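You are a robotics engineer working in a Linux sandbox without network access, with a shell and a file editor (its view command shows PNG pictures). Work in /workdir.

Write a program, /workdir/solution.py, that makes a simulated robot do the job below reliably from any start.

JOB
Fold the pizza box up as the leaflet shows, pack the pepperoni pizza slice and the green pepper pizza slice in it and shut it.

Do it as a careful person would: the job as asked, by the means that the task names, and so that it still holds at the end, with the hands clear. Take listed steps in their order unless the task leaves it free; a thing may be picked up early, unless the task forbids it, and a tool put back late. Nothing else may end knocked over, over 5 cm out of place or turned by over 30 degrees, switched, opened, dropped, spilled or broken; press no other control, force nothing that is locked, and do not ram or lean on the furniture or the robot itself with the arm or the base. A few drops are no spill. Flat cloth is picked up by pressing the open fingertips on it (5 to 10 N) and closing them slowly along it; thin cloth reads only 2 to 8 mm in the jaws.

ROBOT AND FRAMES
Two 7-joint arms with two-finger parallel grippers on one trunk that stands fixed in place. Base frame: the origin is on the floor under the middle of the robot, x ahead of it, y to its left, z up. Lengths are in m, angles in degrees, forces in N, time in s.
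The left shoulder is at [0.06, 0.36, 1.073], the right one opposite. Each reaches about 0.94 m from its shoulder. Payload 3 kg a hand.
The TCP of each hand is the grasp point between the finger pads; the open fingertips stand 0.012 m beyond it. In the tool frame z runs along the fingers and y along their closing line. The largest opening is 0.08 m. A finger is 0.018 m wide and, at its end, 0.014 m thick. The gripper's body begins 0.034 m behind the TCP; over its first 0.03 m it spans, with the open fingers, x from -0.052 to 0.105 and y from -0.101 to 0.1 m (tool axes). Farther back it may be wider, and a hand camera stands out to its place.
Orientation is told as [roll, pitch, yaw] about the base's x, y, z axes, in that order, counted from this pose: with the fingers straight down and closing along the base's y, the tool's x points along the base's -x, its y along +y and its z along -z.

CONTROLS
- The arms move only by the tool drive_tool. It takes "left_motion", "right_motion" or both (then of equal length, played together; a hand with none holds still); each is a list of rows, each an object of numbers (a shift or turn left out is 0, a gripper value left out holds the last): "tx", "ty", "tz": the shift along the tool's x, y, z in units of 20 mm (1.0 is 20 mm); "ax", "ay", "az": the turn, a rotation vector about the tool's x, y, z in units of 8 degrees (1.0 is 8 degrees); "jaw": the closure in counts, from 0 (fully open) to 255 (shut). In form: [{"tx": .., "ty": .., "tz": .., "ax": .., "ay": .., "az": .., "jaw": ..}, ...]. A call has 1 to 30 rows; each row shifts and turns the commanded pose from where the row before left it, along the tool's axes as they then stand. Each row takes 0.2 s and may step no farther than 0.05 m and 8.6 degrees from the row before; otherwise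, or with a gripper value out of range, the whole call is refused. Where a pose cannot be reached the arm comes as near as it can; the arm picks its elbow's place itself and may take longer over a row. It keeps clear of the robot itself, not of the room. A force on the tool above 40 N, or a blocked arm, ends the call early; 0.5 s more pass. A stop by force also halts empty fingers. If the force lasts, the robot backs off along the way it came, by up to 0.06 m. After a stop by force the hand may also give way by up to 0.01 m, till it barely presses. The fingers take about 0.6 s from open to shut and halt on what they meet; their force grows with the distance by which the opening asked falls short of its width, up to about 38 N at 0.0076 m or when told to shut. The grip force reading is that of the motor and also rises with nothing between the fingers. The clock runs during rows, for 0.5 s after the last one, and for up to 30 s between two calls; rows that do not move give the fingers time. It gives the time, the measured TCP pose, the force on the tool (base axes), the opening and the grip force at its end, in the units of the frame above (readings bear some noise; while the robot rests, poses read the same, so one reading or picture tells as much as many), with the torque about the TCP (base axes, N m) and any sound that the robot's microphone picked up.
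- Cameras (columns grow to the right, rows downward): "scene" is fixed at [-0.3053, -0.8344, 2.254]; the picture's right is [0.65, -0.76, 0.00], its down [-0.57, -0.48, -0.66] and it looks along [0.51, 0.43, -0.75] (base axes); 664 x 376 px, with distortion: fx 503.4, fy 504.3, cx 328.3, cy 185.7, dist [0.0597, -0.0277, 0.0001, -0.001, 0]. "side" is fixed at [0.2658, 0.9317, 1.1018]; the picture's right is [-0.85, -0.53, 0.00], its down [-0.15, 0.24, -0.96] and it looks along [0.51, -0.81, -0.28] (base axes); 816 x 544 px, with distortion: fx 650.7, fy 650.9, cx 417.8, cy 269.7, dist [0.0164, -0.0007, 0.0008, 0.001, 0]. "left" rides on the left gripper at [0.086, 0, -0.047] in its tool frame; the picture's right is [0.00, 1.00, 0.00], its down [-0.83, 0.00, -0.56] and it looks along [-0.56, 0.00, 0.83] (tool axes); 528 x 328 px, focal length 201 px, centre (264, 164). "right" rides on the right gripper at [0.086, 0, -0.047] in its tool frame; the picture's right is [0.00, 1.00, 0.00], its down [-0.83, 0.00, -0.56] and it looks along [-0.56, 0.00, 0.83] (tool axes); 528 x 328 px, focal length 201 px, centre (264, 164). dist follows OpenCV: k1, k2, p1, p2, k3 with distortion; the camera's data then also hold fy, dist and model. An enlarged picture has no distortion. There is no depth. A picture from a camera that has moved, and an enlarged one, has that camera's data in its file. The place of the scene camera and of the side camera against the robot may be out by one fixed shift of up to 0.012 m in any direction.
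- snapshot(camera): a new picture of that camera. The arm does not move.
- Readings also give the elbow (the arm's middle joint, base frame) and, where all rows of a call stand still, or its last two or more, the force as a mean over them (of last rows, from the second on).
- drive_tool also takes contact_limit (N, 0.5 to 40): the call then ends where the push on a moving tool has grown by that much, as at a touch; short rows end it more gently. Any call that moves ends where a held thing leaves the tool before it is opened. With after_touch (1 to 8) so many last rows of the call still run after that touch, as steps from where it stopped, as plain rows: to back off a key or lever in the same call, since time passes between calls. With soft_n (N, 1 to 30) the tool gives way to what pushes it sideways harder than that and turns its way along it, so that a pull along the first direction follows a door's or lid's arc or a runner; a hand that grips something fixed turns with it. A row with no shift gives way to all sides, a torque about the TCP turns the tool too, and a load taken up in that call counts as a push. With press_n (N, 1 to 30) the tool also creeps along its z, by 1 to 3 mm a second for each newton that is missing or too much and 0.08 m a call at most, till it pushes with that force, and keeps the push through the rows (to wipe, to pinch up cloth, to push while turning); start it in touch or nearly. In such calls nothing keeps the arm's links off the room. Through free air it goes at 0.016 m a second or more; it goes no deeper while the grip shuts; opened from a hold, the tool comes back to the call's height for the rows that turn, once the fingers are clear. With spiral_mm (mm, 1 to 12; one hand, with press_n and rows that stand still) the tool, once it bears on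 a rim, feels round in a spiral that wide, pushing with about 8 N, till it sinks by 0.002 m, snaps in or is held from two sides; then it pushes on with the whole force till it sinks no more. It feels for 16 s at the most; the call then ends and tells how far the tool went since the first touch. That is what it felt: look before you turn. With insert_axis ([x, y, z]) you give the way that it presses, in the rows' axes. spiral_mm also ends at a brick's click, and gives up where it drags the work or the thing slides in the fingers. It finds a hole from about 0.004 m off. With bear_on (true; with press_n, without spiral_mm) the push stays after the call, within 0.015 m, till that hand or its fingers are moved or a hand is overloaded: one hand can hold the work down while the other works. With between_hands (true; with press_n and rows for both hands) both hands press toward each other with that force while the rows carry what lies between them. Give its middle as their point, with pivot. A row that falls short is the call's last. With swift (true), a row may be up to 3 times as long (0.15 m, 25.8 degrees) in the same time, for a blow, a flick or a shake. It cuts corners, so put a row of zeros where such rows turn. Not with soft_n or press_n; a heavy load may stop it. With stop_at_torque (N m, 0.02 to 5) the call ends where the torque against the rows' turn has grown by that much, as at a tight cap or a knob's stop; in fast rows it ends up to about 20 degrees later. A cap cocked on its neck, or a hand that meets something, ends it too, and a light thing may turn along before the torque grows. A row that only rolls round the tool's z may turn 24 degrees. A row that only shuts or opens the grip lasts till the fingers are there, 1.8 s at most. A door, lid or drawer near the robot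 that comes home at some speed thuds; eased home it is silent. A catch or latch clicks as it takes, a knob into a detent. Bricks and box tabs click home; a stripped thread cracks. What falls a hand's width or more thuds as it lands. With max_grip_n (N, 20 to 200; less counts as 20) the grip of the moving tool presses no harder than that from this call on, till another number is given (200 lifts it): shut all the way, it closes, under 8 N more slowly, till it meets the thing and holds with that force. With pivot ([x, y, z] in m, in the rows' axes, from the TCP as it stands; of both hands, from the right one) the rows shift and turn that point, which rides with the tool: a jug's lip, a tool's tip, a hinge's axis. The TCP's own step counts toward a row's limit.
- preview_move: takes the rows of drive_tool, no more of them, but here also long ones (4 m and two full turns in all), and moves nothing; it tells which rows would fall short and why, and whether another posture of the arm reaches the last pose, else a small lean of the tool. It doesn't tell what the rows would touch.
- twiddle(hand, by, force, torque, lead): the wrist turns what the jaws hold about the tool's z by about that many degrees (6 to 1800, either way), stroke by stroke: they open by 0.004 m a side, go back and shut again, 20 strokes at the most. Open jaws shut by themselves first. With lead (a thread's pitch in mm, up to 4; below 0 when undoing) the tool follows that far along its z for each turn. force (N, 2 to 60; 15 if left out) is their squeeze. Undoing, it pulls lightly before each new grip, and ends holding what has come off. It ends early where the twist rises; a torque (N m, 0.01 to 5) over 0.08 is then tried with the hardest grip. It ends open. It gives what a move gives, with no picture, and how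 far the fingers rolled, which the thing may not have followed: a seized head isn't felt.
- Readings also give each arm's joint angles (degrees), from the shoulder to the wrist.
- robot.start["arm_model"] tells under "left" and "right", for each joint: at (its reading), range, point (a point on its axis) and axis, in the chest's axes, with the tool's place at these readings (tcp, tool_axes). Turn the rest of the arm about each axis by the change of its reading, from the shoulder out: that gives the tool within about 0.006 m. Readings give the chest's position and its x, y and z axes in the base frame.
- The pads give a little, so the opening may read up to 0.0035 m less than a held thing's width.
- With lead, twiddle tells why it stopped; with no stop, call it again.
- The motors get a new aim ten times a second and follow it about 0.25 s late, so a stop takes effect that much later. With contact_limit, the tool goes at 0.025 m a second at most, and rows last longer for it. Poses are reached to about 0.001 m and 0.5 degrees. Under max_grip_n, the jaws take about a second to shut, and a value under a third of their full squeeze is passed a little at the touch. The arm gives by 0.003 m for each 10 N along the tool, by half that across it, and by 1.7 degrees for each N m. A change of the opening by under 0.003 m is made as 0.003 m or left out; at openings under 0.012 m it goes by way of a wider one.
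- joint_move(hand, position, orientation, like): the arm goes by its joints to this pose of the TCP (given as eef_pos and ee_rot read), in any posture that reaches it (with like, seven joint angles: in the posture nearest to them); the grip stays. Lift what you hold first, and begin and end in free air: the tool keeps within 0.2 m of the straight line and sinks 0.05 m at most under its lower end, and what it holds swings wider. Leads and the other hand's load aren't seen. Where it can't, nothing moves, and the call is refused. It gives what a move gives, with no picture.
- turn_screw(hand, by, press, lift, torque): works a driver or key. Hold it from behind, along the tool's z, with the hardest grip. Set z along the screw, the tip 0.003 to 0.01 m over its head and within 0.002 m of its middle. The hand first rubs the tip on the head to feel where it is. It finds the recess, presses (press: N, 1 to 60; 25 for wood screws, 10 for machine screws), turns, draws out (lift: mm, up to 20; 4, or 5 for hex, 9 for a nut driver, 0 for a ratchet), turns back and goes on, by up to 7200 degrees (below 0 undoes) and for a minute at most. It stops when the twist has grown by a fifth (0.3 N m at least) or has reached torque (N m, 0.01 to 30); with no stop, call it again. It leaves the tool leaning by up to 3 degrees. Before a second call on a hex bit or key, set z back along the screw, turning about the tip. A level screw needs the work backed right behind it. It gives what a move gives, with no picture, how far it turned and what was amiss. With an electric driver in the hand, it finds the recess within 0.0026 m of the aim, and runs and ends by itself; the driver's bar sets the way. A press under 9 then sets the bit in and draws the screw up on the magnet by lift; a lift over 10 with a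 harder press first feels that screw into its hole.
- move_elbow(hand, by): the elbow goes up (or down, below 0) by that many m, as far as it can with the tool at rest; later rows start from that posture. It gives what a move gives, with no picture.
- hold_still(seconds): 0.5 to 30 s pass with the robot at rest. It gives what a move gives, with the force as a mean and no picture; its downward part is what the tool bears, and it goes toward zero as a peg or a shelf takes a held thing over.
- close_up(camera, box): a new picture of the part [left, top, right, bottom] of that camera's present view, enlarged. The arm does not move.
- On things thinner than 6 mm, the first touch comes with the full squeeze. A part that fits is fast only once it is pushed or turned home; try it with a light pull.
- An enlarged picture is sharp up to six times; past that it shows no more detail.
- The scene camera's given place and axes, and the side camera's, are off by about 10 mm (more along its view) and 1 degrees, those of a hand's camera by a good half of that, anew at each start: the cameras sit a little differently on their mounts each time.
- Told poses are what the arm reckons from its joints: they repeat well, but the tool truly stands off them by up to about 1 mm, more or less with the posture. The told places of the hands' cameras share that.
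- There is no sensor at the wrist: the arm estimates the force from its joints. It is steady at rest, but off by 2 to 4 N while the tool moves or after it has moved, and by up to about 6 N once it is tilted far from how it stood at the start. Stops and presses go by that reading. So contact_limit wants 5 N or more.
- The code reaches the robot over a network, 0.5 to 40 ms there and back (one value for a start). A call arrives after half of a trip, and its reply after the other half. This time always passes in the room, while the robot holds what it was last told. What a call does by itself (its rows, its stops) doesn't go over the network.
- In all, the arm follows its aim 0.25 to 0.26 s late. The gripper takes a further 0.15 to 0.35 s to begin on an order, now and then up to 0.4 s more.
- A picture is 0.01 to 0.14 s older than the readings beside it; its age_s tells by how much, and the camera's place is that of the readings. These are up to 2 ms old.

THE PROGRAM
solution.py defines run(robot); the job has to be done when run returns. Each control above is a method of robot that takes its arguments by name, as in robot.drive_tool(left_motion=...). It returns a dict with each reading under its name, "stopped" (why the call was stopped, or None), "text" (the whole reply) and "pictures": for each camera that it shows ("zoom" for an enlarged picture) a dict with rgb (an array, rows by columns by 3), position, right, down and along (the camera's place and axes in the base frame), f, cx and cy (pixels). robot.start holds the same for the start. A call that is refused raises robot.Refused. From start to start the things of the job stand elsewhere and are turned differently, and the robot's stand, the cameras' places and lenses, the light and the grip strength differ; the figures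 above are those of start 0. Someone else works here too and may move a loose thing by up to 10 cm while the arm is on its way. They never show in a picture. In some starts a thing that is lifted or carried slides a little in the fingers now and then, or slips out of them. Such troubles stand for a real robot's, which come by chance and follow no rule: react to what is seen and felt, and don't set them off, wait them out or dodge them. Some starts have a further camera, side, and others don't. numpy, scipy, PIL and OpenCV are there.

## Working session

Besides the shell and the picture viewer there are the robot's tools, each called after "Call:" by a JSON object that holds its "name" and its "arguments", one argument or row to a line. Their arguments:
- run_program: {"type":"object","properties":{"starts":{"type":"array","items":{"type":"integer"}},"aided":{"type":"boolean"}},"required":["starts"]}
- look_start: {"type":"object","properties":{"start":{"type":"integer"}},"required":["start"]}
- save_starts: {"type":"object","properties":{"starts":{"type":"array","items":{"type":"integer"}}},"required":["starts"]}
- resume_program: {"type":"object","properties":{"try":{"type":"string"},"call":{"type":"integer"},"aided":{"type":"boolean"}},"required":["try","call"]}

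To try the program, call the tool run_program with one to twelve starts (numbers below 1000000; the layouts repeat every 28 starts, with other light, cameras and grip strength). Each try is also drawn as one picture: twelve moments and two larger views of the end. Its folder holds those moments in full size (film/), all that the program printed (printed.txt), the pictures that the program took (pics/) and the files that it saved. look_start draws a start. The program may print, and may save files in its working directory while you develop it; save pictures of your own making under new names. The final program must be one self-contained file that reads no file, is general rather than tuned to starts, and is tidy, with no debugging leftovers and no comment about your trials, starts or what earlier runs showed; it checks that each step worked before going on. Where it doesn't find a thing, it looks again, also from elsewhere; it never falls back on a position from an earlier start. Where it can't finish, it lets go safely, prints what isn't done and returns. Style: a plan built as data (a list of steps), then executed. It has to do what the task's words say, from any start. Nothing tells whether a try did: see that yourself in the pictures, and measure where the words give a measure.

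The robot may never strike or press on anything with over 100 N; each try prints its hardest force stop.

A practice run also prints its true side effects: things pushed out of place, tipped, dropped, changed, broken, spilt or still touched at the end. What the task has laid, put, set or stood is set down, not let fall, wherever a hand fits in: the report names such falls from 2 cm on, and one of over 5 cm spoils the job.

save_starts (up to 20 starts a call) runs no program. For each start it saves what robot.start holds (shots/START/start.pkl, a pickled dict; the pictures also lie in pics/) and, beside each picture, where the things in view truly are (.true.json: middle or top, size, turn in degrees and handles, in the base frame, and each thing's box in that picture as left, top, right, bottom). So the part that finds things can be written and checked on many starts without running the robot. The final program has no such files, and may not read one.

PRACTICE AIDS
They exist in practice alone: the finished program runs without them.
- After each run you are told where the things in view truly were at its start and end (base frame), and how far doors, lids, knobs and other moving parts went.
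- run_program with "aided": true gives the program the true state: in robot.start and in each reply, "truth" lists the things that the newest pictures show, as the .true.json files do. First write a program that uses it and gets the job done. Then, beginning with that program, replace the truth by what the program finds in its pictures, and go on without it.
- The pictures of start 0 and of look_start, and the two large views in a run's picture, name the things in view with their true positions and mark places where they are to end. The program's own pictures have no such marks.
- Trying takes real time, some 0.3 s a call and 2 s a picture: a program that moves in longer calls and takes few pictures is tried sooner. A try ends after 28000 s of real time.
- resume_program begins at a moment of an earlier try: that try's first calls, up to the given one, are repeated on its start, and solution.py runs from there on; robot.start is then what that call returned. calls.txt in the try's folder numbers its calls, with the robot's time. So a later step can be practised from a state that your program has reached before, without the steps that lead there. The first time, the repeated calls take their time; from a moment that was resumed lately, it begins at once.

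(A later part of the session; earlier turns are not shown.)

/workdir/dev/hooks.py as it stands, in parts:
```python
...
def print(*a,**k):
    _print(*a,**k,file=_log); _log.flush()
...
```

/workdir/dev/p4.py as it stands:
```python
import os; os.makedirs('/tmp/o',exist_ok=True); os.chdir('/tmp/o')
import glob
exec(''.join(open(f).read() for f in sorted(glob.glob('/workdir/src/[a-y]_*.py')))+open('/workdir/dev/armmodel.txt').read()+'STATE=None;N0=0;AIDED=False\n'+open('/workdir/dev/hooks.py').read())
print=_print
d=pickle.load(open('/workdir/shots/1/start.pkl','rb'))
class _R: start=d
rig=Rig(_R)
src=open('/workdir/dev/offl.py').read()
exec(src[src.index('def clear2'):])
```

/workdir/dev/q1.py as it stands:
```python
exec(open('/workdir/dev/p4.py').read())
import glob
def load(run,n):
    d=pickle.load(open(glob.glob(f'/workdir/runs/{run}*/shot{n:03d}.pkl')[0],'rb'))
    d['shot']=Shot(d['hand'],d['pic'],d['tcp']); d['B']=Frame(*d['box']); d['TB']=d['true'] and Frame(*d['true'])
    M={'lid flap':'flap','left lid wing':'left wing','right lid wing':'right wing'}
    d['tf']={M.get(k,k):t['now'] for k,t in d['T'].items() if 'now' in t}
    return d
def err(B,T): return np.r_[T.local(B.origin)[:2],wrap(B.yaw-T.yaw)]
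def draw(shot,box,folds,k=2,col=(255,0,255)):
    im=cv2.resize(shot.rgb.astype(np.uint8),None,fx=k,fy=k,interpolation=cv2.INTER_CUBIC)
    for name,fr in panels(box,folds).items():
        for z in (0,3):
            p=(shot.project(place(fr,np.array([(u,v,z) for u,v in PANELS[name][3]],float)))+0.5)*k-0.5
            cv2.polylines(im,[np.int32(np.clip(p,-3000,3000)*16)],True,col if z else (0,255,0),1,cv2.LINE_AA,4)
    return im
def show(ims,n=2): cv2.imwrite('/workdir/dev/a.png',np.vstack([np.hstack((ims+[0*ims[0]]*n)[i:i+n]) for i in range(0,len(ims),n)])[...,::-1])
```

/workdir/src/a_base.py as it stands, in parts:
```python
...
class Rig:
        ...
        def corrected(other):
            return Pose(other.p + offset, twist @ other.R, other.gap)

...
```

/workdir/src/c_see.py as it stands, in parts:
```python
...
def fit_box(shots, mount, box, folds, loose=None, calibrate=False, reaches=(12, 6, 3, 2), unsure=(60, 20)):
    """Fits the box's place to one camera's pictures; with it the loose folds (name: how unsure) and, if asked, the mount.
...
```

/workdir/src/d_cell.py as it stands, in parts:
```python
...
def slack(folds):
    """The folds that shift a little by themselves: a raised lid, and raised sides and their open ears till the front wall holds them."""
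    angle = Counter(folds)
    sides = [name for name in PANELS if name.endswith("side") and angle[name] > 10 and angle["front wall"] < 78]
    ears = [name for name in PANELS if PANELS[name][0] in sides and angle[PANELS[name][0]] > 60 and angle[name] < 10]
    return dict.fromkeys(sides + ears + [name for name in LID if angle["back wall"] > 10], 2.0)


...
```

Call:
{"name": "run_program", "arguments": {
  "starts": [5,7,10,26],
  "aided": true
}}

```text
start 5: the program ran to its end; ended at 343 s after 186 calls; force stops 1, the hardest at 40 N; side effects: none; picture: runs/093_start5/film.png
truly, at the start (base frame, m): pizza box middle [0.66, 0.252, 0.741], turned -19.0 degrees; pepperoni pizza slice middle [0.703, -0.234, 0.761], turned -13.0 degrees; pizza box inside top [0.661, 0.254, 0.743], turned -19.0 degrees; green pepper pizza slice middle [0.747, -0.08, 0.761], turned -18.0 degrees; pizza box left side middle [0.551, 0.291, 0.741], turned to 0.0 degrees (shut 90.0, open 0.0); pizza box left back ear middle [0.591, 0.404, 0.741], turned to 0.0 degrees (shut 90.0, open 0.0); pizza box back wall middle [0.7, 0.366, 0.741], turned to -0.0 degrees (shut 90.0, open 0.0); pizza box left front ear middle [0.511, 0.175, 0.741], turned to -0.0 degrees (shut 90.0, open 0.0); pizza box front wall middle [0.62, 0.138, 0.741], turned to -0.0 degrees (shut 90.0, open 0.0); pizza box right side middle [0.769, 0.214, 0.741], turned to 0.0 degrees (shut 90.0, open 0.0); pizza box wall top middle [0.611, 0.113, 0.741], turned to -0.0 degrees (shut 90.0, open 0.0); pizza box right back ear middle [0.809, 0.327, 0.741], turned to 0.0 degrees (shut 90.0, open 0.0); pizza box left lid wing middle [0.64, 0.513, 0.741], turned to 0.0 degrees (shut 90.0,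 open 0.0); pizza box inner wall middle [0.602, 0.087, 0.741], turned to 0.0 degrees (shut 90.0, open 0.0); pizza box lid middle [0.739, 0.475, 0.741], turned to 0.0 degrees (shut 90.0, open 0.0); pizza box right front ear middle [0.729, 0.099, 0.741], turned to -0.0 degrees (shut 90.0, open 0.0)
truly, at the end (base frame, m): pizza box middle [0.569, 0.201, 0.741], turned -1.0 degrees; pepperoni pizza slice middle [0.703, -0.234, 0.761], turned -13.0 degrees; pizza box inside top [0.569, 0.202, 0.743], turned -1.0 degrees; green pepper pizza slice middle [0.747, -0.08, 0.761], turned -18.0 degrees; pizza box right side middle [0.664, 0.199, 0.765], turned to 82.1 degrees (shut 90.0, open 0.0); pizza box right back ear middle [0.666, 0.319, 0.765], turned to -0.8 degrees (shut 90.0, open 0.0); pizza box back wall middle [0.571, 0.321, 0.741], turned to -0.0 degrees (shut 90.0, open 0.0); pizza box left side middle [0.474, 0.203, 0.765], turned to 81.8 degrees (shut 90.0, open 0.0); pizza box left back ear middle [0.476, 0.323, 0.765], turned to -0.8 degrees (shut 90.0, open 0.0); pizza box right front ear middle [0.661, 0.076, 0.765], turned to -0.7 degrees (shut 90.0, open 0.0); pizza box front wall middle [0.566, 0.08, 0.742], turned to 0.0 degrees (shut 90.0, open 0.0); pizza box right lid wing middle [0.679, 0.438, 0.742], turned to 0.0 degrees (shut 90.0, open 0.0); pizza box lid middle [0.573, 0.437, 0.741], turned to 0.0 degrees (shut 90.0, open 0.0); pizza box wall top middle [0.566, 0.052, 0.742], turned to -0.1 degrees (shut 90.0, open 0.0); pizza box left front ear middle [0.471, 0.08, 0.765], turned to -0.8 degrees (shut 90.0, open 0.0); pizza box inner wall middle [0.565, 0.026, 0.742], turned to -0.0 degrees (shut 90.0, open 0.0)
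truly, parts that move: pizza box left side turns from 90 (shut) to 0 (open) degrees: 0 at the start, 0 to 138.9 on the way, 81.8 at the end; pizza box left back ear turns from 90 (shut) to 0 (open) degrees: 0 at the start, -9.1 to 0.1 on the way, -0.8 at the end; pizza box back wall turns from 90 (shut) to 0 (open) degrees: -0 at the start, -0.2 to 0.2 on the way, -0 at the end; pizza box left front ear turns from 90 (shut) to 0 (open) degrees: -0 at the start, -9.1 to -0 on the way, -0.8 at the end; pizza box front wall turns from 90 (shut) to 0 (open) degrees: -0 at the start, -0 to 0.4 on the way, 0 at the end; pizza box right side turns from 90 (shut) to 0 (open) degrees: 0 at the start, 0 to 138.5 on the way, 82.1 at the end; pizza box wall top turns from 90 (shut) to 0 (open) degrees: -0 at the start, -0.1 to -0 on the way, -0.1 at the end; pizza box right back ear turns from 90 (shut) to 0 (open) degrees: 0 at the start, -8.2 to 0.2 on the way, -0.8 at the end

start 7: the program ran to its end; ended at 311 s after 169 calls; force stops 0; side effects: none; picture: runs/093_start7/film.png
truly, at the start (base frame, m): pizza box middle [0.629, 0.203, 0.741], turned 28.0 degrees; pepperoni pizza slice middle [0.847, -0.062, 0.761], turned 142.0 degrees; pizza box inside top [0.628, 0.204, 0.743], turned 28.0 degrees; green pepper pizza slice middle [0.743, -0.183, 0.761], turned 137.0 degrees; pizza box left back ear middle [0.471, 0.254, 0.741], turned to 0.0 degrees (shut 90.0, open 0.0); pizza box left lid wing middle [0.423, 0.364, 0.741], turned to 0.0 degrees (shut 90.0, open 0.0); pizza box back wall middle [0.572, 0.309, 0.741], turned to -0.0 degrees (shut 90.0, open 0.0); pizza box lid middle [0.517, 0.411, 0.741], turned to 0.0 degrees (shut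 90.0, open 0.0); pizza box left side middle [0.527, 0.148, 0.741], turned to 0.0 degrees (shut 90.0, open 0.0); pizza box lid flap middle [0.465, 0.509, 0.741], turned to 0.0 degrees (shut 90.0, open 0.0); pizza box right lid wing middle [0.609, 0.464, 0.741], turned to 0.0 degrees (shut 90.0, open 0.0); pizza box right back ear middle [0.674, 0.363, 0.741], turned to 0.0 degrees (shut 90.0, open 0.0); pizza box right side middle [0.731, 0.258, 0.741], turned to 0.0 degrees (shut 90.0, open 0.0); pizza box left front ear middle [0.586, 0.04, 0.741], turned to -0.0 degrees (shut 90.0, open 0.0); serving board middle [0.795, -0.123, 0.746], turned 139.0 degrees; pizza box front wall middle [0.686, 0.096, 0.741], turned to -0.0 degrees (shut 90.0, open 0.0)
truly, at the end (base frame, m): pizza box middle [0.542, 0.169, 0.741], turned 0.0 degrees; pepperoni pizza slice middle [0.847, -0.062, 0.761], turned 142.0 degrees; pizza box inside top [0.542, 0.171, 0.743], turned 0.0 degrees; green pepper pizza slice middle [0.743, -0.183, 0.761], turned 137.0 degrees; pizza box right side middle [0.637, 0.169, 0.765], turned to 82.2 degrees (shut 90.0, open 0.0); pizza box right back ear middle [0.637, 0.289, 0.765], turned to -0.5 degrees (shut 90.0, open 0.0); pizza box back wall middle [0.542, 0.29, 0.741], turned to -0.0 degrees (shut 90.0, open 0.0); pizza box left side middle [0.447, 0.169, 0.765], turned to 82.2 degrees (shut 90.0, open 0.0); pizza box left back ear middle [0.447, 0.289, 0.765], turned to -0.8 degrees (shut 90.0, open 0.0); pizza box right front ear middle [0.637, 0.046, 0.765], turned to -0.6 degrees (shut 90.0, open 0.0); pizza box front wall middle [0.542, 0.048, 0.742], turned to 0.1 degrees (shut 90.0, open 0.0); pizza box right lid wing middle [0.648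, 0.408, 0.742], turned to 0.0 degrees (shut 90.0, open 0.0); pizza box lid middle [0.542, 0.405, 0.741], turned to 0.0 degrees (shut 90.0, open 0.0); pizza box wall top middle [0.542, 0.021, 0.742], turned to -0.0 degrees (shut 90.0, open 0.0); pizza box left front ear middle [0.447, 0.046, 0.765], turned to -0.7 degrees (shut 90.0, open 0.0); pizza box inner wall middle [0.542, -0.006, 0.742], turned to -0.0 degrees (shut 90.0, open 0.0)
truly, parts that move: pizza box left back ear turns from 90 (shut) to 0 (open) degrees: 0 at the start, -10.2 to 0.1 on the way, -0.8 at the end; pizza box left lid wing turns from 90 (shut) to 0 (open) degrees: 0 at the start, 0 to 0.1 on the way, 0.1 at the end; pizza box back wall turns from 90 (shut) to 0 (open) degrees: -0 at the start, -0.4 to 0.2 on the way, -0 at the end; pizza box lid turns from 90 (shut) to 0 (open) degrees: 0 at the start, -0.2 to 0.2 on the way, 0 at the end; pizza box left side turns from 90 (shut) to 0 (open) degrees: 0 at the start, 0 to 139.4 on the way, 82.2 at the end; pizza box lid flap turns from 90 (shut) to 0 (open) degrees: 0 at the start, 0 to 0 on the way, 0 at the end; pizza box right lid wing turns from 90 (shut) to 0 (open) degrees: 0 at the start, 0 to 0.1 on the way, 0 at the end; pizza box right back ear turns from 90 (shut) to 0 (open) degrees: 0 at the start, -8.6 to 0.1 on the way, -0.5 at the end

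start 10: the program ran to its end; ended at 374 s after 204 calls; force stops 2, the hardest at 40 N; side effects: none; picture: runs/093_start10/film.png
truly, at the start (base frame, m): pizza box middle [0.714, 0.093, 0.741], turned 0.0 degrees; pepperoni pizza slice middle [0.701, -0.193, 0.761], turned -93.0 degrees; pizza box inside top [0.714, 0.095, 0.743], turned 0.0 degrees; green pepper pizza slice middle [0.86, -0.209, 0.761], turned -98.0 degrees; pizza box left back ear middle [0.597, 0.213, 0.741], turned to 0.0 degrees (shut 90.0, open 0.0); pizza box left lid wing middle [0.606, 0.332, 0.741], turned to 0.0 degrees (shut 90.0, open 0.0); pizza box left side middle [0.598, 0.092, 0.741], turned to 0.0 degrees (shut 90.0, open 0.0); pizza box back wall middle [0.713, 0.214, 0.741], turned to -0.0 degrees (shut 90.0, open 0.0); pizza box lid middle [0.712, 0.33, 0.741], turned to 0.0 degrees (shut 90.0, open 0.0); pizza box left front ear middle [0.599, -0.03, 0.741], turned to -0.0 degrees (shut 90.0, open 0.0); pizza box lid flap middle [0.711, 0.441, 0.741], turned to 0.0 degrees (shut 90.0, open 0.0); serving board middle [0.78, -0.201, 0.746], turned -96.0 degrees; pizza box inner wall middle [0.715, -0.082, 0.741], turned to 0.0 degrees (shut 90.0, open 0.0); pizza box right back ear middle [0.828, 0.215, 0.741], turned to 0.0 degrees (shut 90.0, open 0.0); pizza box front wall middle [0.715, -0.027, 0.741], turned to -0.0 degrees (shut 90.0, open 0.0); pizza box right lid wing middle [0.817, 0.334, 0.741], turned to 0.0 degrees (shut 90.0, open 0.0)
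truly, at the end (base frame, m): pizza box middle [0.567, 0.118, 0.741], turned -1.0 degrees; pepperoni pizza slice middle [0.701, -0.193, 0.761], turned -93.0 degrees; pizza box inside top [0.567, 0.12, 0.743], turned -1.0 degrees; green pepper pizza slice middle [0.86, -0.209, 0.761], turned -98.0 degrees; pizza box right side middle [0.661, 0.117, 0.766], turned to 83.6 degrees (shut 90.0, open 0.0); pizza box right back ear middle [0.664, 0.237, 0.765], turned to -1.3 degrees (shut 90.0, open 0.0); pizza box back wall middle [0.569, 0.239, 0.741], turned to -0.0 degrees (shut 90.0, open 0.0); pizza box left side middle [0.472, 0.12, 0.765], turned to 81.4 degrees (shut 90.0, open 0.0); pizza box left back ear middle [0.474, 0.24, 0.765], turned to -0.9 degrees (shut 90.0, open 0.0); pizza box right front ear middle [0.66, -0.006, 0.765], turned to -1.2 degrees (shut 90.0, open 0.0); pizza box front wall middle [0.565, -0.002, 0.742], turned to 0.1 degrees (shut 90.0, open 0.0); pizza box right lid wing middle [0.677, 0.356, 0.742], turned to 0.1 degrees (shut 90.0, open 0.0); pizza box lid middle [0.571, 0.355, 0.741], turned to 0.0 degrees (shut 90.0, open 0.0); pizza box wall top middle [0.564, -0.03, 0.742], turned to -0.0 degrees (shut 90.0, open 0.0); pizza box left front ear middle [0.469, -0.002, 0.765], turned to -1.0 degrees (shut 90.0, open 0.0); pizza box inner wall middle [0.564, -0.057, 0.742], turned to -0.0 degrees (shut 90.0, open 0.0)
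truly, parts that move: pizza box left back ear turns from 90 (shut) to 0 (open) degrees: 0 at the start, -7.5 to 0.1 on the way, -0.9 at the end; pizza box left lid wing turns from 90 (shut) to 0 (open) degrees: 0 at the start, 0 to 0 on the way, 0 at the end; pizza box left side turns from 90 (shut) to 0 (open) degrees: 0 at the start, 0 to 138.1 on the way, 81.4 at the end; pizza box back wall turns from 90 (shut) to 0 (open) degrees: -0 at the start, -0.1 to 0.2 on the way, -0 at the end; pizza box lid turns from 90 (shut) to 0 (open) degrees: 0 at the start, -0.2 to 0.1 on the way, 0 at the end; pizza box left front ear turns from 90 (shut) to 0 (open) degrees: -0 at the start, -7.5 to -0 on the way, -1 at the end; pizza box lid flap turns from 90 (shut) to 0 (open) degrees: 0 at the start, 0 to 0 on the way, 0 at the end; pizza box inner wall turns from 90 (shut) to 0 (open) degrees: 0 at the start, 0 to 0 on the way, -0 at the end

start 26: the program ran to its end; ended at 365 s after 197 calls; force stops 1, the hardest at 40 N; side effects: none; picture: runs/093_start26/film.png
truly, at the start (base frame, m): pizza box middle [0.699, 0.178, 0.741], turned 38.0 degrees; pepperoni pizza slice middle [0.668, -0.2, 0.761], turned -60.0 degrees; pizza box inside top [0.698, 0.18, 0.743], turned 38.0 degrees; green pepper pizza slice middle [0.812, -0.129, 0.761], turned -65.0 degrees; serving board middle [0.74, -0.164, 0.746], turned -63.0 degrees; pizza box back wall middle [0.625, 0.274, 0.741], turned to -0.0 degrees (shut 90.0, open 0.0); pizza box left front ear middle [0.682, 0.011, 0.741], turned to -0.0 degrees (shut 90.0, open 0.0); pizza box lid middle [0.554, 0.365, 0.741], turned to 0.0 degrees (shut 90.0, open 0.0); pizza box right back ear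 middle [0.717, 0.344, 0.741], turned to 0.0 degrees (shut 90.0, open 0.0); pizza box left back ear middle [0.534, 0.203, 0.741], turned to 0.0 degrees (shut 90.0, open 0.0); pizza box right lid wing middle [0.636, 0.432, 0.741], turned to 0.0 degrees (shut 90.0, open 0.0); pizza box left lid wing middle [0.469, 0.303, 0.741], turned to 0.0 degrees (shut 90.0, open 0.0); pizza box lid flap middle [0.486, 0.453, 0.741], turned to 0.0 degrees (shut 90.0, open 0.0); pizza box right side middle [0.79, 0.249, 0.741], turned to 0.0 degrees (shut 90.0, open 0.0); pizza box left side middle [0.607, 0.108, 0.741], turned to 0.0 degrees (shut 90.0, open 0.0); pizza box inner wall middle [0.806, 0.04, 0.741], turned to 0.0 degrees (shut 90.0, open 0.0)
truly, at the end (base frame, m): pizza box middle [0.531, 0.146, 0.741], turned 2.0 degrees; pepperoni pizza slice middle [0.668, -0.2, 0.761], turned -60.0 degrees; pizza box inside top [0.531, 0.148, 0.743], turned 2.0 degrees; green pepper pizza slice middle [0.812, -0.129, 0.761], turned -65.0 degrees; pizza box right side middle [0.626, 0.149, 0.765], turned to 81.6 degrees (shut 90.0, open 0.0); pizza box right back ear middle [0.623, 0.27, 0.765], turned to -1.0 degrees (shut 90.0, open 0.0); pizza box back wall middle [0.527, 0.267, 0.741], turned to 0.0 degrees (shut 90.0, open 0.0); pizza box left side middle [0.437, 0.143, 0.766], turned to 83.8 degrees (shut 90.0, open 0.0); pizza box right front ear middle [0.631, 0.027, 0.765], turned to -1.0 degrees (shut 90.0, open 0.0); pizza box left back ear middle [0.431, 0.263, 0.765], turned to -4.9 degrees (shut 90.0, open 0.0); pizza box front wall middle [0.536, 0.025, 0.742], turned to 0.0 degrees (shut 90.0, open 0.0); pizza box right lid wing middle [0.629, 0.389, 0.742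], turned to 0.1 degrees (shut 90.0, open 0.0); pizza box lid middle [0.523, 0.382, 0.741], turned to -0.0 degrees (shut 90.0, open 0.0); pizza box wall top middle [0.537, -0.002, 0.742], turned to -0.0 degrees (shut 90.0, open 0.0); pizza box left front ear middle [0.439, 0.021, 0.765], turned to -5.0 degrees (shut 90.0, open 0.0); pizza box inner wall middle [0.537, -0.029, 0.742], turned to -0.0 degrees (shut 90.0, open 0.0)
truly, parts that move: pizza box back wall turns from 90 (shut) to 0 (open) degrees: -0 at the start, -0.3 to 0.2 on the way, 0 at the end; pizza box left front ear turns from 90 (shut) to 0 (open) degrees: -0 at the start, -16.6 to -0 on the way, -5 at the end; pizza box lid turns from 90 (shut) to 0 (open) degrees: 0 at the start, -0.2 to 0.2 on the way, -0 at the end; pizza box right back ear turns from 90 (shut) to 0 (open) degrees: 0 at the start, -6.4 to 0.2 on the way, -1 at the end; pizza box left back ear turns from 90 (shut) to 0 (open) degrees: 0 at the start, -16.6 to 0.1 on the way, -4.9 at the end; pizza box right lid wing turns from 90 (shut) to 0 (open) degrees: 0 at the start, 0 to 0.1 on the way, 0.1 at the end; pizza box left lid wing turns from 90 (shut) to 0 (open) degrees: 0 at the start, 0 to 0 on the way, 0 at the end; pizza box lid flap turns from 90 (shut) to 0 (open) degrees: 0 at the start, 0 to 0 on the way, 0 at the end
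```

```bash
cd /workdir && for s in 5 10 26; do echo "== $s"; grep -B7 -A3 "^STOP" runs/093_start$s/log.txt | grep -v MERIT | cut -c1-150; done; echo; sed -n 3,75p runs/093_start7/log.txt | cut -c1-130
```

```text
== 5
  118 14 76 73 l [ 41.6  20.3 -46.2   0.8] e [ 4.8 -1.1 13.7] F [ 7.  1. 21.] w 75.9 10 
  119 16 75 72 l [ 39.8  24.  -46.3   0.6] e [ 5.3 -1.1 15. ] F [ 8.  1. 25.] w 75.2 7 
  120 19 74 71 l [ 37.1  28.1 -46.2   1. ] e [ 5.2 -1.3 15.2] F [ 6.  2. 24.] w 73.6 9 
  122 eased l [ 45.5  21.9 -46.7   4.7] e [ 0.4 -0.3  1.2] F [-1.  1. -0.] w 79.8 0 
LOOK 124 l [608. 201.  -0.] moved 2.2 err [-0.1  0.3 -0.2] [90  0] Lbear=-2 Lside=87 Rside=16 | Lside=82 Rside=16
  131 pressed l [ 48.6   0.5 -45.4   3.1] e [ 4.  -1.6 11.4] F [ 1. -1. 20.] w 80.0 0 
STOP 132 drive_tool stopped in row 2 (left hand): the force on the tool passed i [(array([-2.,  3.,  2.]), 74.1)]
Could not fold up the other side: stopped in row 2 (left hand): the force on the tool passed its limit at 40 N (the readings are from after the stop);
STATE 138 fold up the other side
== 10
  118 14 76 73 l [ 42.4  20.5 -45.7   0.8] e [ 5.1 -1.3 14.6] F [ 7.  1. 24.] w 76.2 10 
  119 16 75 73 l [ 40.2  24.3 -45.9   0.9] e [ 5.  -1.3 14.8] F [ 9.  1. 23.] w 75.2 7 
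  120 19 74 71 l [ 37.5  28.6 -46.    1.2] e [ 4.9 -1.5 16. ] F [ 7.  1. 24.] w 73.9 10 
  122 eased l [ 45.8  22.3 -46.5   5.4] e [ 0.5 -0.7  1.1] F [-1.  0.  0.] w 79.9 0 
LOOK 124 l [605. 119.  -0.] moved 1.7 err [-0.4  1.2  0. ] [78  0] Lbear=-2 Lfear=-2 Lside=83 Rside=15 | Lside=82 Rside=16
  131 pressed l [ 48.3   0.7 -45.5   3.3] e [ 3.9 -1.5 12. ] F [ 0.  0. 19.] w 79.9 0 
STOP 132 drive_tool stopped in row 2 (left hand): the force on the tool passed i [(array([0., 1., 3.]), 73.9)]
Could not fold up the other side: stopped in row 2 (left hand): the force on the tool passed its limit at 40 N (the readings are from after the stop);
STATE 138 fold up the other side
--
  159 21 66 64 l [ 28.1  28.8 -46.2   1.9] e [ 3.4 -0.7 11.6] F [ 4.  2. 19.] w 65.0 4 
  160 23 64 62 l [ 24.6  31.1 -46.3   1.8] e [ 3.1 -1.  11.7] F [ 4.  2. 19.] w 62.7 3 
  161 25 62 60 l [ 21.6  33.1 -46.3   1.9] e [ 3.3 -0.8 11.7] F [ 7.  2. 19.] w 60.7 3 
  163 eased l [ 33.4  30.4 -48.9   4.3] e [-0.1  0.2 -0. ] F [-0.  1.  0.] w 72.3 0 
LOOK 165 l [587. 120.  -1.] moved 16.3 err [-0.2  1.7  0.1] [83  0] Lside=84 Rside=38 | Lside=82 Rside=38
  172 pressed l [ 47.9   0.8 -46.    3.4] e [ 3.3 -0.8 10.1] F [ 3.  0. 19.] w 79.9 0 
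STOP 173 drive_tool stopped in row 2 (left hand): the force on the tool passed i [(array([1., 0., 1.]), 71.9)]
Could not fold up the other side: stopped in row 2 (left hand): the force on the tool passed its limit at 40 N (the readings are from after the stop);
STATE 179 fold up the other side
== 26
  152 21 70 68 l [ 31.3  31.7 -46.6   1.9] e [ 2.7 -0.5 10.8] F [ 8.  0. 22.] w 69.4 6 
  153 24 69 67 l [ 27.9  34.5 -46.9   1.9] e [ 2.1 -0.2 10. ] F [ 7. -1. 21.] w 67.6 6 
  154 26 67 65 l [ 24.3  37.  -47.4   2.1] e [ 1.5 -0.3  9.5] F [ 7. -4. 19.] w 65.8 5 
  156 eased l [ 35.5  32.7 -50.3   4.3] e [-0.5  0.3 -0.2] F [ 0. -1.  2.] w 76.4 0 
LOOK 158 l [557. 147.   2.] moved 8.6 err [ 1.1  0.4 -0.1] [85  2] Lbear=-4 Lfear=-6 Lside=89 Rside=27 | Lbear=-5 Lfear=-5 Lside=84 Rside=28
  165 pressed l [ 48.6   1.  -45.2   3.6] e [ 2.1 -0.2 10.1] F [ 5.  1. 19.] w 79.8 0 
STOP 166 drive_tool stopped in row 3 (left hand): the force on the tool passed i [(array([ 0., -1.,  2.]), 70.7)]
Could not fold up the other side: stopped in row 3 (left hand): the force on the tool passed its limit at 40 N (the readings are from after the stop);
STATE 172 fold up the other side

STATE 20 fold up one side
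LOOK 22 l [628. 203.  28.] moved 0.7 err [-0.9  0.8 -0. ] [69  0]  | 
  30 pressed l [ 48.4   0.2 -45.5   3.2] e [ 2.7 -2.5 10.5] F [ 1.  1. 27.] w 80.0 0 
  31 -2 80 76 l [ 48.3   0.6 -43.5   3.5] e [ 1.2 -2.5  9.9] F [-5.  4. 24.] w 77.8 7 
  32 0 79 74 l [ 48.    1.1 -43.4   3.2] e [ 1.1 -2.5  8.8] F [-6.  4. 21.] w 77.4 11 
  33 3 79 74 l [ 47.7   4.7 -43.7   2.6] e [ 1.2 -2.7  9.4] F [-6.  2. 23.] w 77.4 11 
  34 6 79 74 l [ 47.4   8.1 -43.6   2.2] e [ 0.9 -2.4  9.5] F [-7.  2. 22.] w 77.1 9 
  35 9 78 73 l [ 46.5  11.7 -43.4   1.5] e [ 0.9 -2.6  9.5] F [-6.  2. 24.] w 76.5 11 
  36 11 77 73 l [ 45.4  14.9 -43.7   1. ] e [ 0.8 -2.7  8.9] F [-8.  4. 23.] w 76.2 9 
  37 14 76 72 l [ 44.1  18.9 -43.6   1. ] e [ 0.6 -3.   9.3] F [-9.  2. 24.] w 75.5 7 
  38 16 75 71 l [ 42.   22.9 -43.8   1. ] e [ 0.7 -2.7  9.4] F [-7.  3. 24.] w 74.6 16 
  39 19 74 71 l [ 39.6  27.  -43.7   0.9] e [ 0.7 -2.7  9.6] F [-6.  4. 25.] w 73.3 11 
  41 eased l [ 47.5  20.6 -44.8   3. ] e [-0.1 -0.5  0.2] F [-0.  2. -1.] w 80.0 0 
MERIT [68. 56. 60.]
LOOK 43 l [631. 205.  28.] moved 0.9 err [-0.6  0.8 -0. ] [68  0] Lside=16 | Lside=15
  50 pressed l [ 48.3   0.4 -45.6   3.4] e [ 2.2 -2.5  8.8] F [-1.  3. 22.] w 80.0 0 
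  51 -1 78 74 l [ 45.2   0.6 -43.    3.4] e [ 1.1 -2.2  7.6] F [-2.  3. 21.] w 74.2 2 
  52 1 77 72 l [ 44.9   2.3 -43.    3. ] e [ 0.8 -1.9  6.6] F [-3.  3. 18.] w 73.9 10 
  53 4 76 72 l [ 44.5   5.9 -42.7   2.4] e [ 0.4 -2.3  6.8] F [-5.  2. 18.] w 73.3 8 
  54 6 76 72 l [ 43.4   9.6 -42.9   1.9] e [ 0.4 -2.4  6.9] F [-7.  1. 20.] w 72.6 6 
  55 9 74 71 l [ 42.3  12.7 -43.    1.7] e [ 0.1 -2.1  6.1] F [-5.  2. 17.] w 72.0 4 
  56 11 73 70 l [ 40.4  15.8 -43.3   1.3] e [ 0.4 -2.4  6.5] F [-8.  3. 19.] w 71.0 8 
  57 14 72 70 l [ 38.8  18.8 -43.5   1.4] e [ 0.1 -2.4  6.4] F [-9.  3. 18.] w 70.1 4 
  58 16 70 68 l [ 36.3  22.2 -43.6   1.4] e [ 0.4 -2.4  7. ] F [-6.  4. 17.] w 68.5 6 
  59 18 68 66 l [ 34.4  24.5 -43.6   1.1] e [ 0.1 -2.6  7.3] F [-8.  5. 23.] w 67.5 3 
  60 21 66 64 l [ 31.   28.  -43.7   1.5] e [ 0.2 -2.3  6.9] F [-7.  3. 19.] w 65.3 3 
  61 23 64 62 l [ 27.7  30.6 -44.1   1.7] e [ 0.6 -2.4  7.3] F [-5.  4. 20.] w 63.4 4 
  62 25 62 60 l [ 24.1  32.8 -43.9   1.7] e [ 0.5 -2.5  7. ] F [-5.  3. 18.] w 60.8 2 
  64 eased l [ 35.9  30.7 -46.5   4.1] e [ 0.4 -0.3  0.2] F [ 1.  1. -0.] w 72.6 0 
MERIT [68. 61. 60.]
LOOK 66 l [642. 209.  28.] moved 11.3 err [-1.2  0.6 -0.1] [68  0] Lside=37 | Lside=36
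  73 pressed l [ 48.    0.5 -45.9   3.3] e [ 2.6 -2.1  7.7] F [ 0.  2. 19.] w 80.0 0 
  74 2 68 67 l [ 37.7   3.5 -42.5   3.1] e [-0.3 -2.   6.3] F [-6.  3. 16.] w 66.2 0 
  75 5 65 64 l [ 33.7   7.8 -42.2   2.3] e [-0.2 -1.6  6.6] F [-8.  3. 16.] w 62.1 0 
  76 12 58 57 l [ 24.6  13.9 -42.9   1.5] e [ 0.5 -2.   5.8] F [-6.  1. 13.] w 54.7 0 
  77 16 51 49 l [ 16.5  17.3 -43.7   1.1] e [ 1.3 -2.4  6.8] F [-5.  4. 15.] w 48.3 0 
  78 19 44 42 l [  9.4  17.9 -43.5   0.8] e [ 1.  -2.7  7.2] F [-7.  3. 17.] w 41.6 0 
  79 21 37 35 l [  2.4  17.7 -43.6   1. ] e [ 1.  -2.6  7.7] F [-5.  5. 18.] w 34.9 0 
  80 23 29 28 l [ -4.4  16.4 -43.3   0.9] e [ 0.6 -2.4  7.5] F [-5.  3. 18.] w 27.8 0 
  81 25 22 21 l [-11.3  15.5 -43.2   1.1] e [ 0.3 -2.4  7.4] F [-7.  2. 20.] w 21.1 1 
  82 26 19 17 l [-14.   15.6 -43.5   1.7] e [-0.3 -2.2  7.2] F [-6.  3. 18.] w 18.6 6 
  83 26 19 13 l [-15.9  14.9 -42.9   1.8] e [ 0.4 -2.3  6.7] F [-5.  3. 17.] w 16.0 10 
  84 held l [-16.9  15.  -43.6   2.1] e [ 1.2 -1.8  6.9] F [-4.  3. 16.] w 15.7 9 
  85 eased l [  8.8  23.6 -46.1   4.5] e [ 1.  -0.1 -0.3] F [ 2.  2. -2.] w 44.2 0 
MERIT [80. 11.  9.]
LOOK 87 l [661. 218.  28.] moved 21.3 err [-3.7 -0.5 -0.1] [80  0] Lside=86 | Lside=83
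STATE 87 fold up the other side
SLIDE [660.6 218.4  28.5] -> [637.1 202.2  19. ] [613.5 186.1   9.5] [590. 170.   0.] left -1 -90
LOOK 90 l [657. 221.  29.] moved 5.4 err [-5.8  4.   0.1] [185   0] Lside=88 | Lside=83
LOOK 101 l [584. 171.   1.] moved 7.0 err [-6.4  4.1  0.2] [188   2] Lside=89 | Lside=83
LOOK 104 l [590. 167.   0.] moved 7.6 err [-0.6 -0.5  0.1] [92  0] Lside=89 | Lside=83
  112 pressed l [ 48.3   0.5 -45.7   3.1] e [ 4.1 -1.2 13.6] F [-1.  3. 25.] w 80.0 0 
  113 -2 80 76 l [ 48.    0.6 -44.1   3.2] e [ 4.9 -0.8 13.3] F [-0.  2. 24.] w 78.1 12 
  114 0 79 76 l [ 48.    1.7 -44.1   2.9] e [ 5.  -0.8 12.3] F [ 3.  1. 20.] w 78.1 12 
  115 3 79 76 l [ 47.4   5.7 -44.3   2.4] e [ 5.5 -1.  14. ] F [ 8.  1. 23.] w 77.8 10 
  116 6 79 75 l [ 46.6   9.8 -44.5   2. ] e [ 5.5 -0.9 14.5] F [ 6.  2. 24.] w 77.4 9 
  117 9 78 74 l [ 45.5  13.1 -44.9   1.3] e [ 5.4 -1.  14. ] F [ 8.  1. 24.] w 77.1 7 
  118 11 77 73 l [ 44.2  16.7 -45.    1. ] e [ 5.4 -1.  13.8] F [ 7. -1. 24.] w 76.5 13 
  119 14 76 73 l [ 42.2  20.5 -45.4   0.8] e [ 5.2 -1.  13.8] F [ 7.  0. 22.] w 75.8 11 
  120 16 75 73 l [ 40.2  23.8 -45.6   0.5] e [ 5.4 -1.  14.5] F [ 7. -0. 27.] w 74.9 8 
  121 19 74 71 l [ 37.3  28.2 -45.9   0.8] e [ 4.6 -0.9 14.1] F [ 8.  1. 24.] w 73.6 7 
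  123 eased l [ 44.1  21.2 -48.    4. ] e [-0.3 -0.1  0.2] F [-3.  1. -2.] w 79.7 0 
MERIT [82. 69. 73.]
LOOK 125 l [583. 167.   0.] moved 3.4 err [-0.6  0.1 -0.2] [82  0] Lside=89 Rside=16 | Lside=83 Rside=16
  132 pressed l [ 48.3   0.4 -45.1   3.2] e [ 3.6 -0.9 10.3] F [-1. -0. 17.] w 79.4 0 
  133 -1 78 74 l [ 45.2   0.6 -43.4   3. ] e [ 4.4 -0.7 10.7] F [ 2.  1. 19.] w 74.6 4 
  134 1 77 73 l [ 44.7   2.9 -43.5   2.7] e [ 4.4 -0.6 10.6] F [ 3.  1. 18.] w 74.2 3 
  135 4 77 71 l [ 43.7   7.2 -43.5   2.5] e [ 4.4 -0.7 11.3] F [ 3.  1. 18.] w 73.3 8 
  136 6 76 71 l [ 42.3  10.4 -43.9   1.9] e [ 4.5 -0.8 11.5] F [ 4. -0. 18.] w 72.6 5 
  137 9 74 70 l [ 41.   13.4 -43.9   1.7] e [ 4.7 -0.8 11.5] F [ 3.  1. 19.] w 71.7 8 
  138 11 73 70 l [ 38.8  16.9 -44.5   1.3] e [ 4.3 -0.9 11.5] F [ 4.  2. 19.] w 70.7 4 
  139 14 72 69 l [ 36.3  19.5 -45.4   1. ] e [ 3.7 -0.8 11.1] F [ 5.  0. 20.] w 69.8 2 
  140 16 70 68 l [ 33.4  23.2 -45.6   1.8] e [ 3.4 -0.9 11.6] F [ 4.  2. 19.] w 67.8 5 
```

```bash
cd /workdir && cat > dev/q3.py <<'E'
exec(open('/workdir/dev/q1.py').read())
ims=[]
for run,n in (('093_start7',90),('092_start14',163)):
    d=load(run,n); v=d['shot'].corrected(d['mount'])
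    print(d['folds'],d['tf'],err(d['B'],d['TB']))
    ims.append(draw(v,d['TB'],d['tf']))
    b,f,_,fits=fit_box([d['shot']],d['mount'],d['B'],d['folds'],slack(d['folds']),unsure=(4,1.5))
    print(err(b,d['TB']),f,{k:tuple(x) for k,x in fits.items() if x.any()})
    ims.append(draw(v,b,f))
    b,f,_,fits=fit_box([d['shot']],d['mount'],d['B'],d['folds'],{},unsure=(4,1.5))
    print(err(b,d['TB']),sum(fits.values()))
    b,f,_,fits=fit_box([d['shot']],d['mount'],d['TB'],d['tf'],{},unsure=(4,1.5))
    print(err(b,d['TB']),sum(fits.values()))
show(ims)
E
python3 dev/q3.py
```

```text
{'left side': np.float64(86.076207119587), 'left front ear': np.float64(0.0), 'left back ear': np.float64(-0.933045589757828)} {'left back ear': -0.9, 'left wing': -0.0, 'back wall': -0.0, 'lid': -0.0, 'left side': 82.8, 'flap': 0.0, 'right wing': 0.0, 'right back ear': 0.1, 'right side': 0.1, 'left front ear': -0.8, 'front wall': 0.0, 'wall top': -0.0, 'inner wall': -0.0, 'right front ear': 0.2} [-3.7 -0.5 -0.1]
[-5.8  4.   0.1] {'left side': np.float64(88.0294754342332), 'left front ear': np.float64(-0.09925886116387747), 'left back ear': np.float64(-0.3870317896956028)} {'base': (np.int64(19), np.int64(0)), 'front wall': (np.int64(8), np.int64(0)), 'inner wall': (np.int64(17), np.int64(0)), 'back wall': (np.int64(7), np.int64(0)), 'left side': (np.int64(60), np.int64(0)), 'left front ear': (np.int64(13), np.int64(0)), 'left back ear': (np.int64(21), np.int64(0)), 'right side': (np.int64(26), np.int64(0)), 'right front ear': (np.int64(14), np.int64(0))}
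[-4.3  4.  -0.1] [136   0]
[-1.3  1.3 -0.1] [95  0]
{'left side': np.float64(82.79106457825274), 'left front ear': np.float64(-0.8309797998418663), 'left back ear': np.float64(-2.138497047882718), 'right side': np.float64(69.14989743471907), 'right front ear': np.float64(-4.996984029581841), 'right back ear': np.float64(-5.962061451045568)} {'back wall': -0.0, 'left front ear': -0.9, 'left back ear': -0.9, 'left side': 81.4, 'inner wall': -0.0, 'right back ear': -9.1, 'right side': 85.8, 'wall top': -0.0, 'lid': 0.0, 'front wall': 0.1, 'left wing': 0.0, 'right wing': 0.0, 'right front ear': -9.0, 'flap': 0.0} [-1.1  1.8  0. ]
[-8.2  2.9  0.1] {'left side': np.float64(90.65552625942237), 'left front ear': np.float64(-1.4843050162850346), 'left back ear': np.float64(-2.2095644924162516), 'right side': np.float64(74.36565313809132), 'right front ear': np.float64(-9.239198575836316), 'right back ear': np.float64(-6.405311648608128)} {'inner wall': (np.int64(11), np.int64(4)), 'back wall': (np.int64(0), np.int64(1)), 'left side': (np.int64(28), np.int64(0)), 'left front ear': (np.int64(22), np.int64(0)), 'left back ear': (np.int64(2), np.int64(0)), 'right side': (np.int64(27), np.int64(0)), 'right front ear': (np.int64(9), np.int64(1)), 'right back ear': (np.int64(0), np.int64(1))}
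[-0.8 -4.6  0.1] [80 12]
[-0.6  0.2  0. ] [106   0]
```

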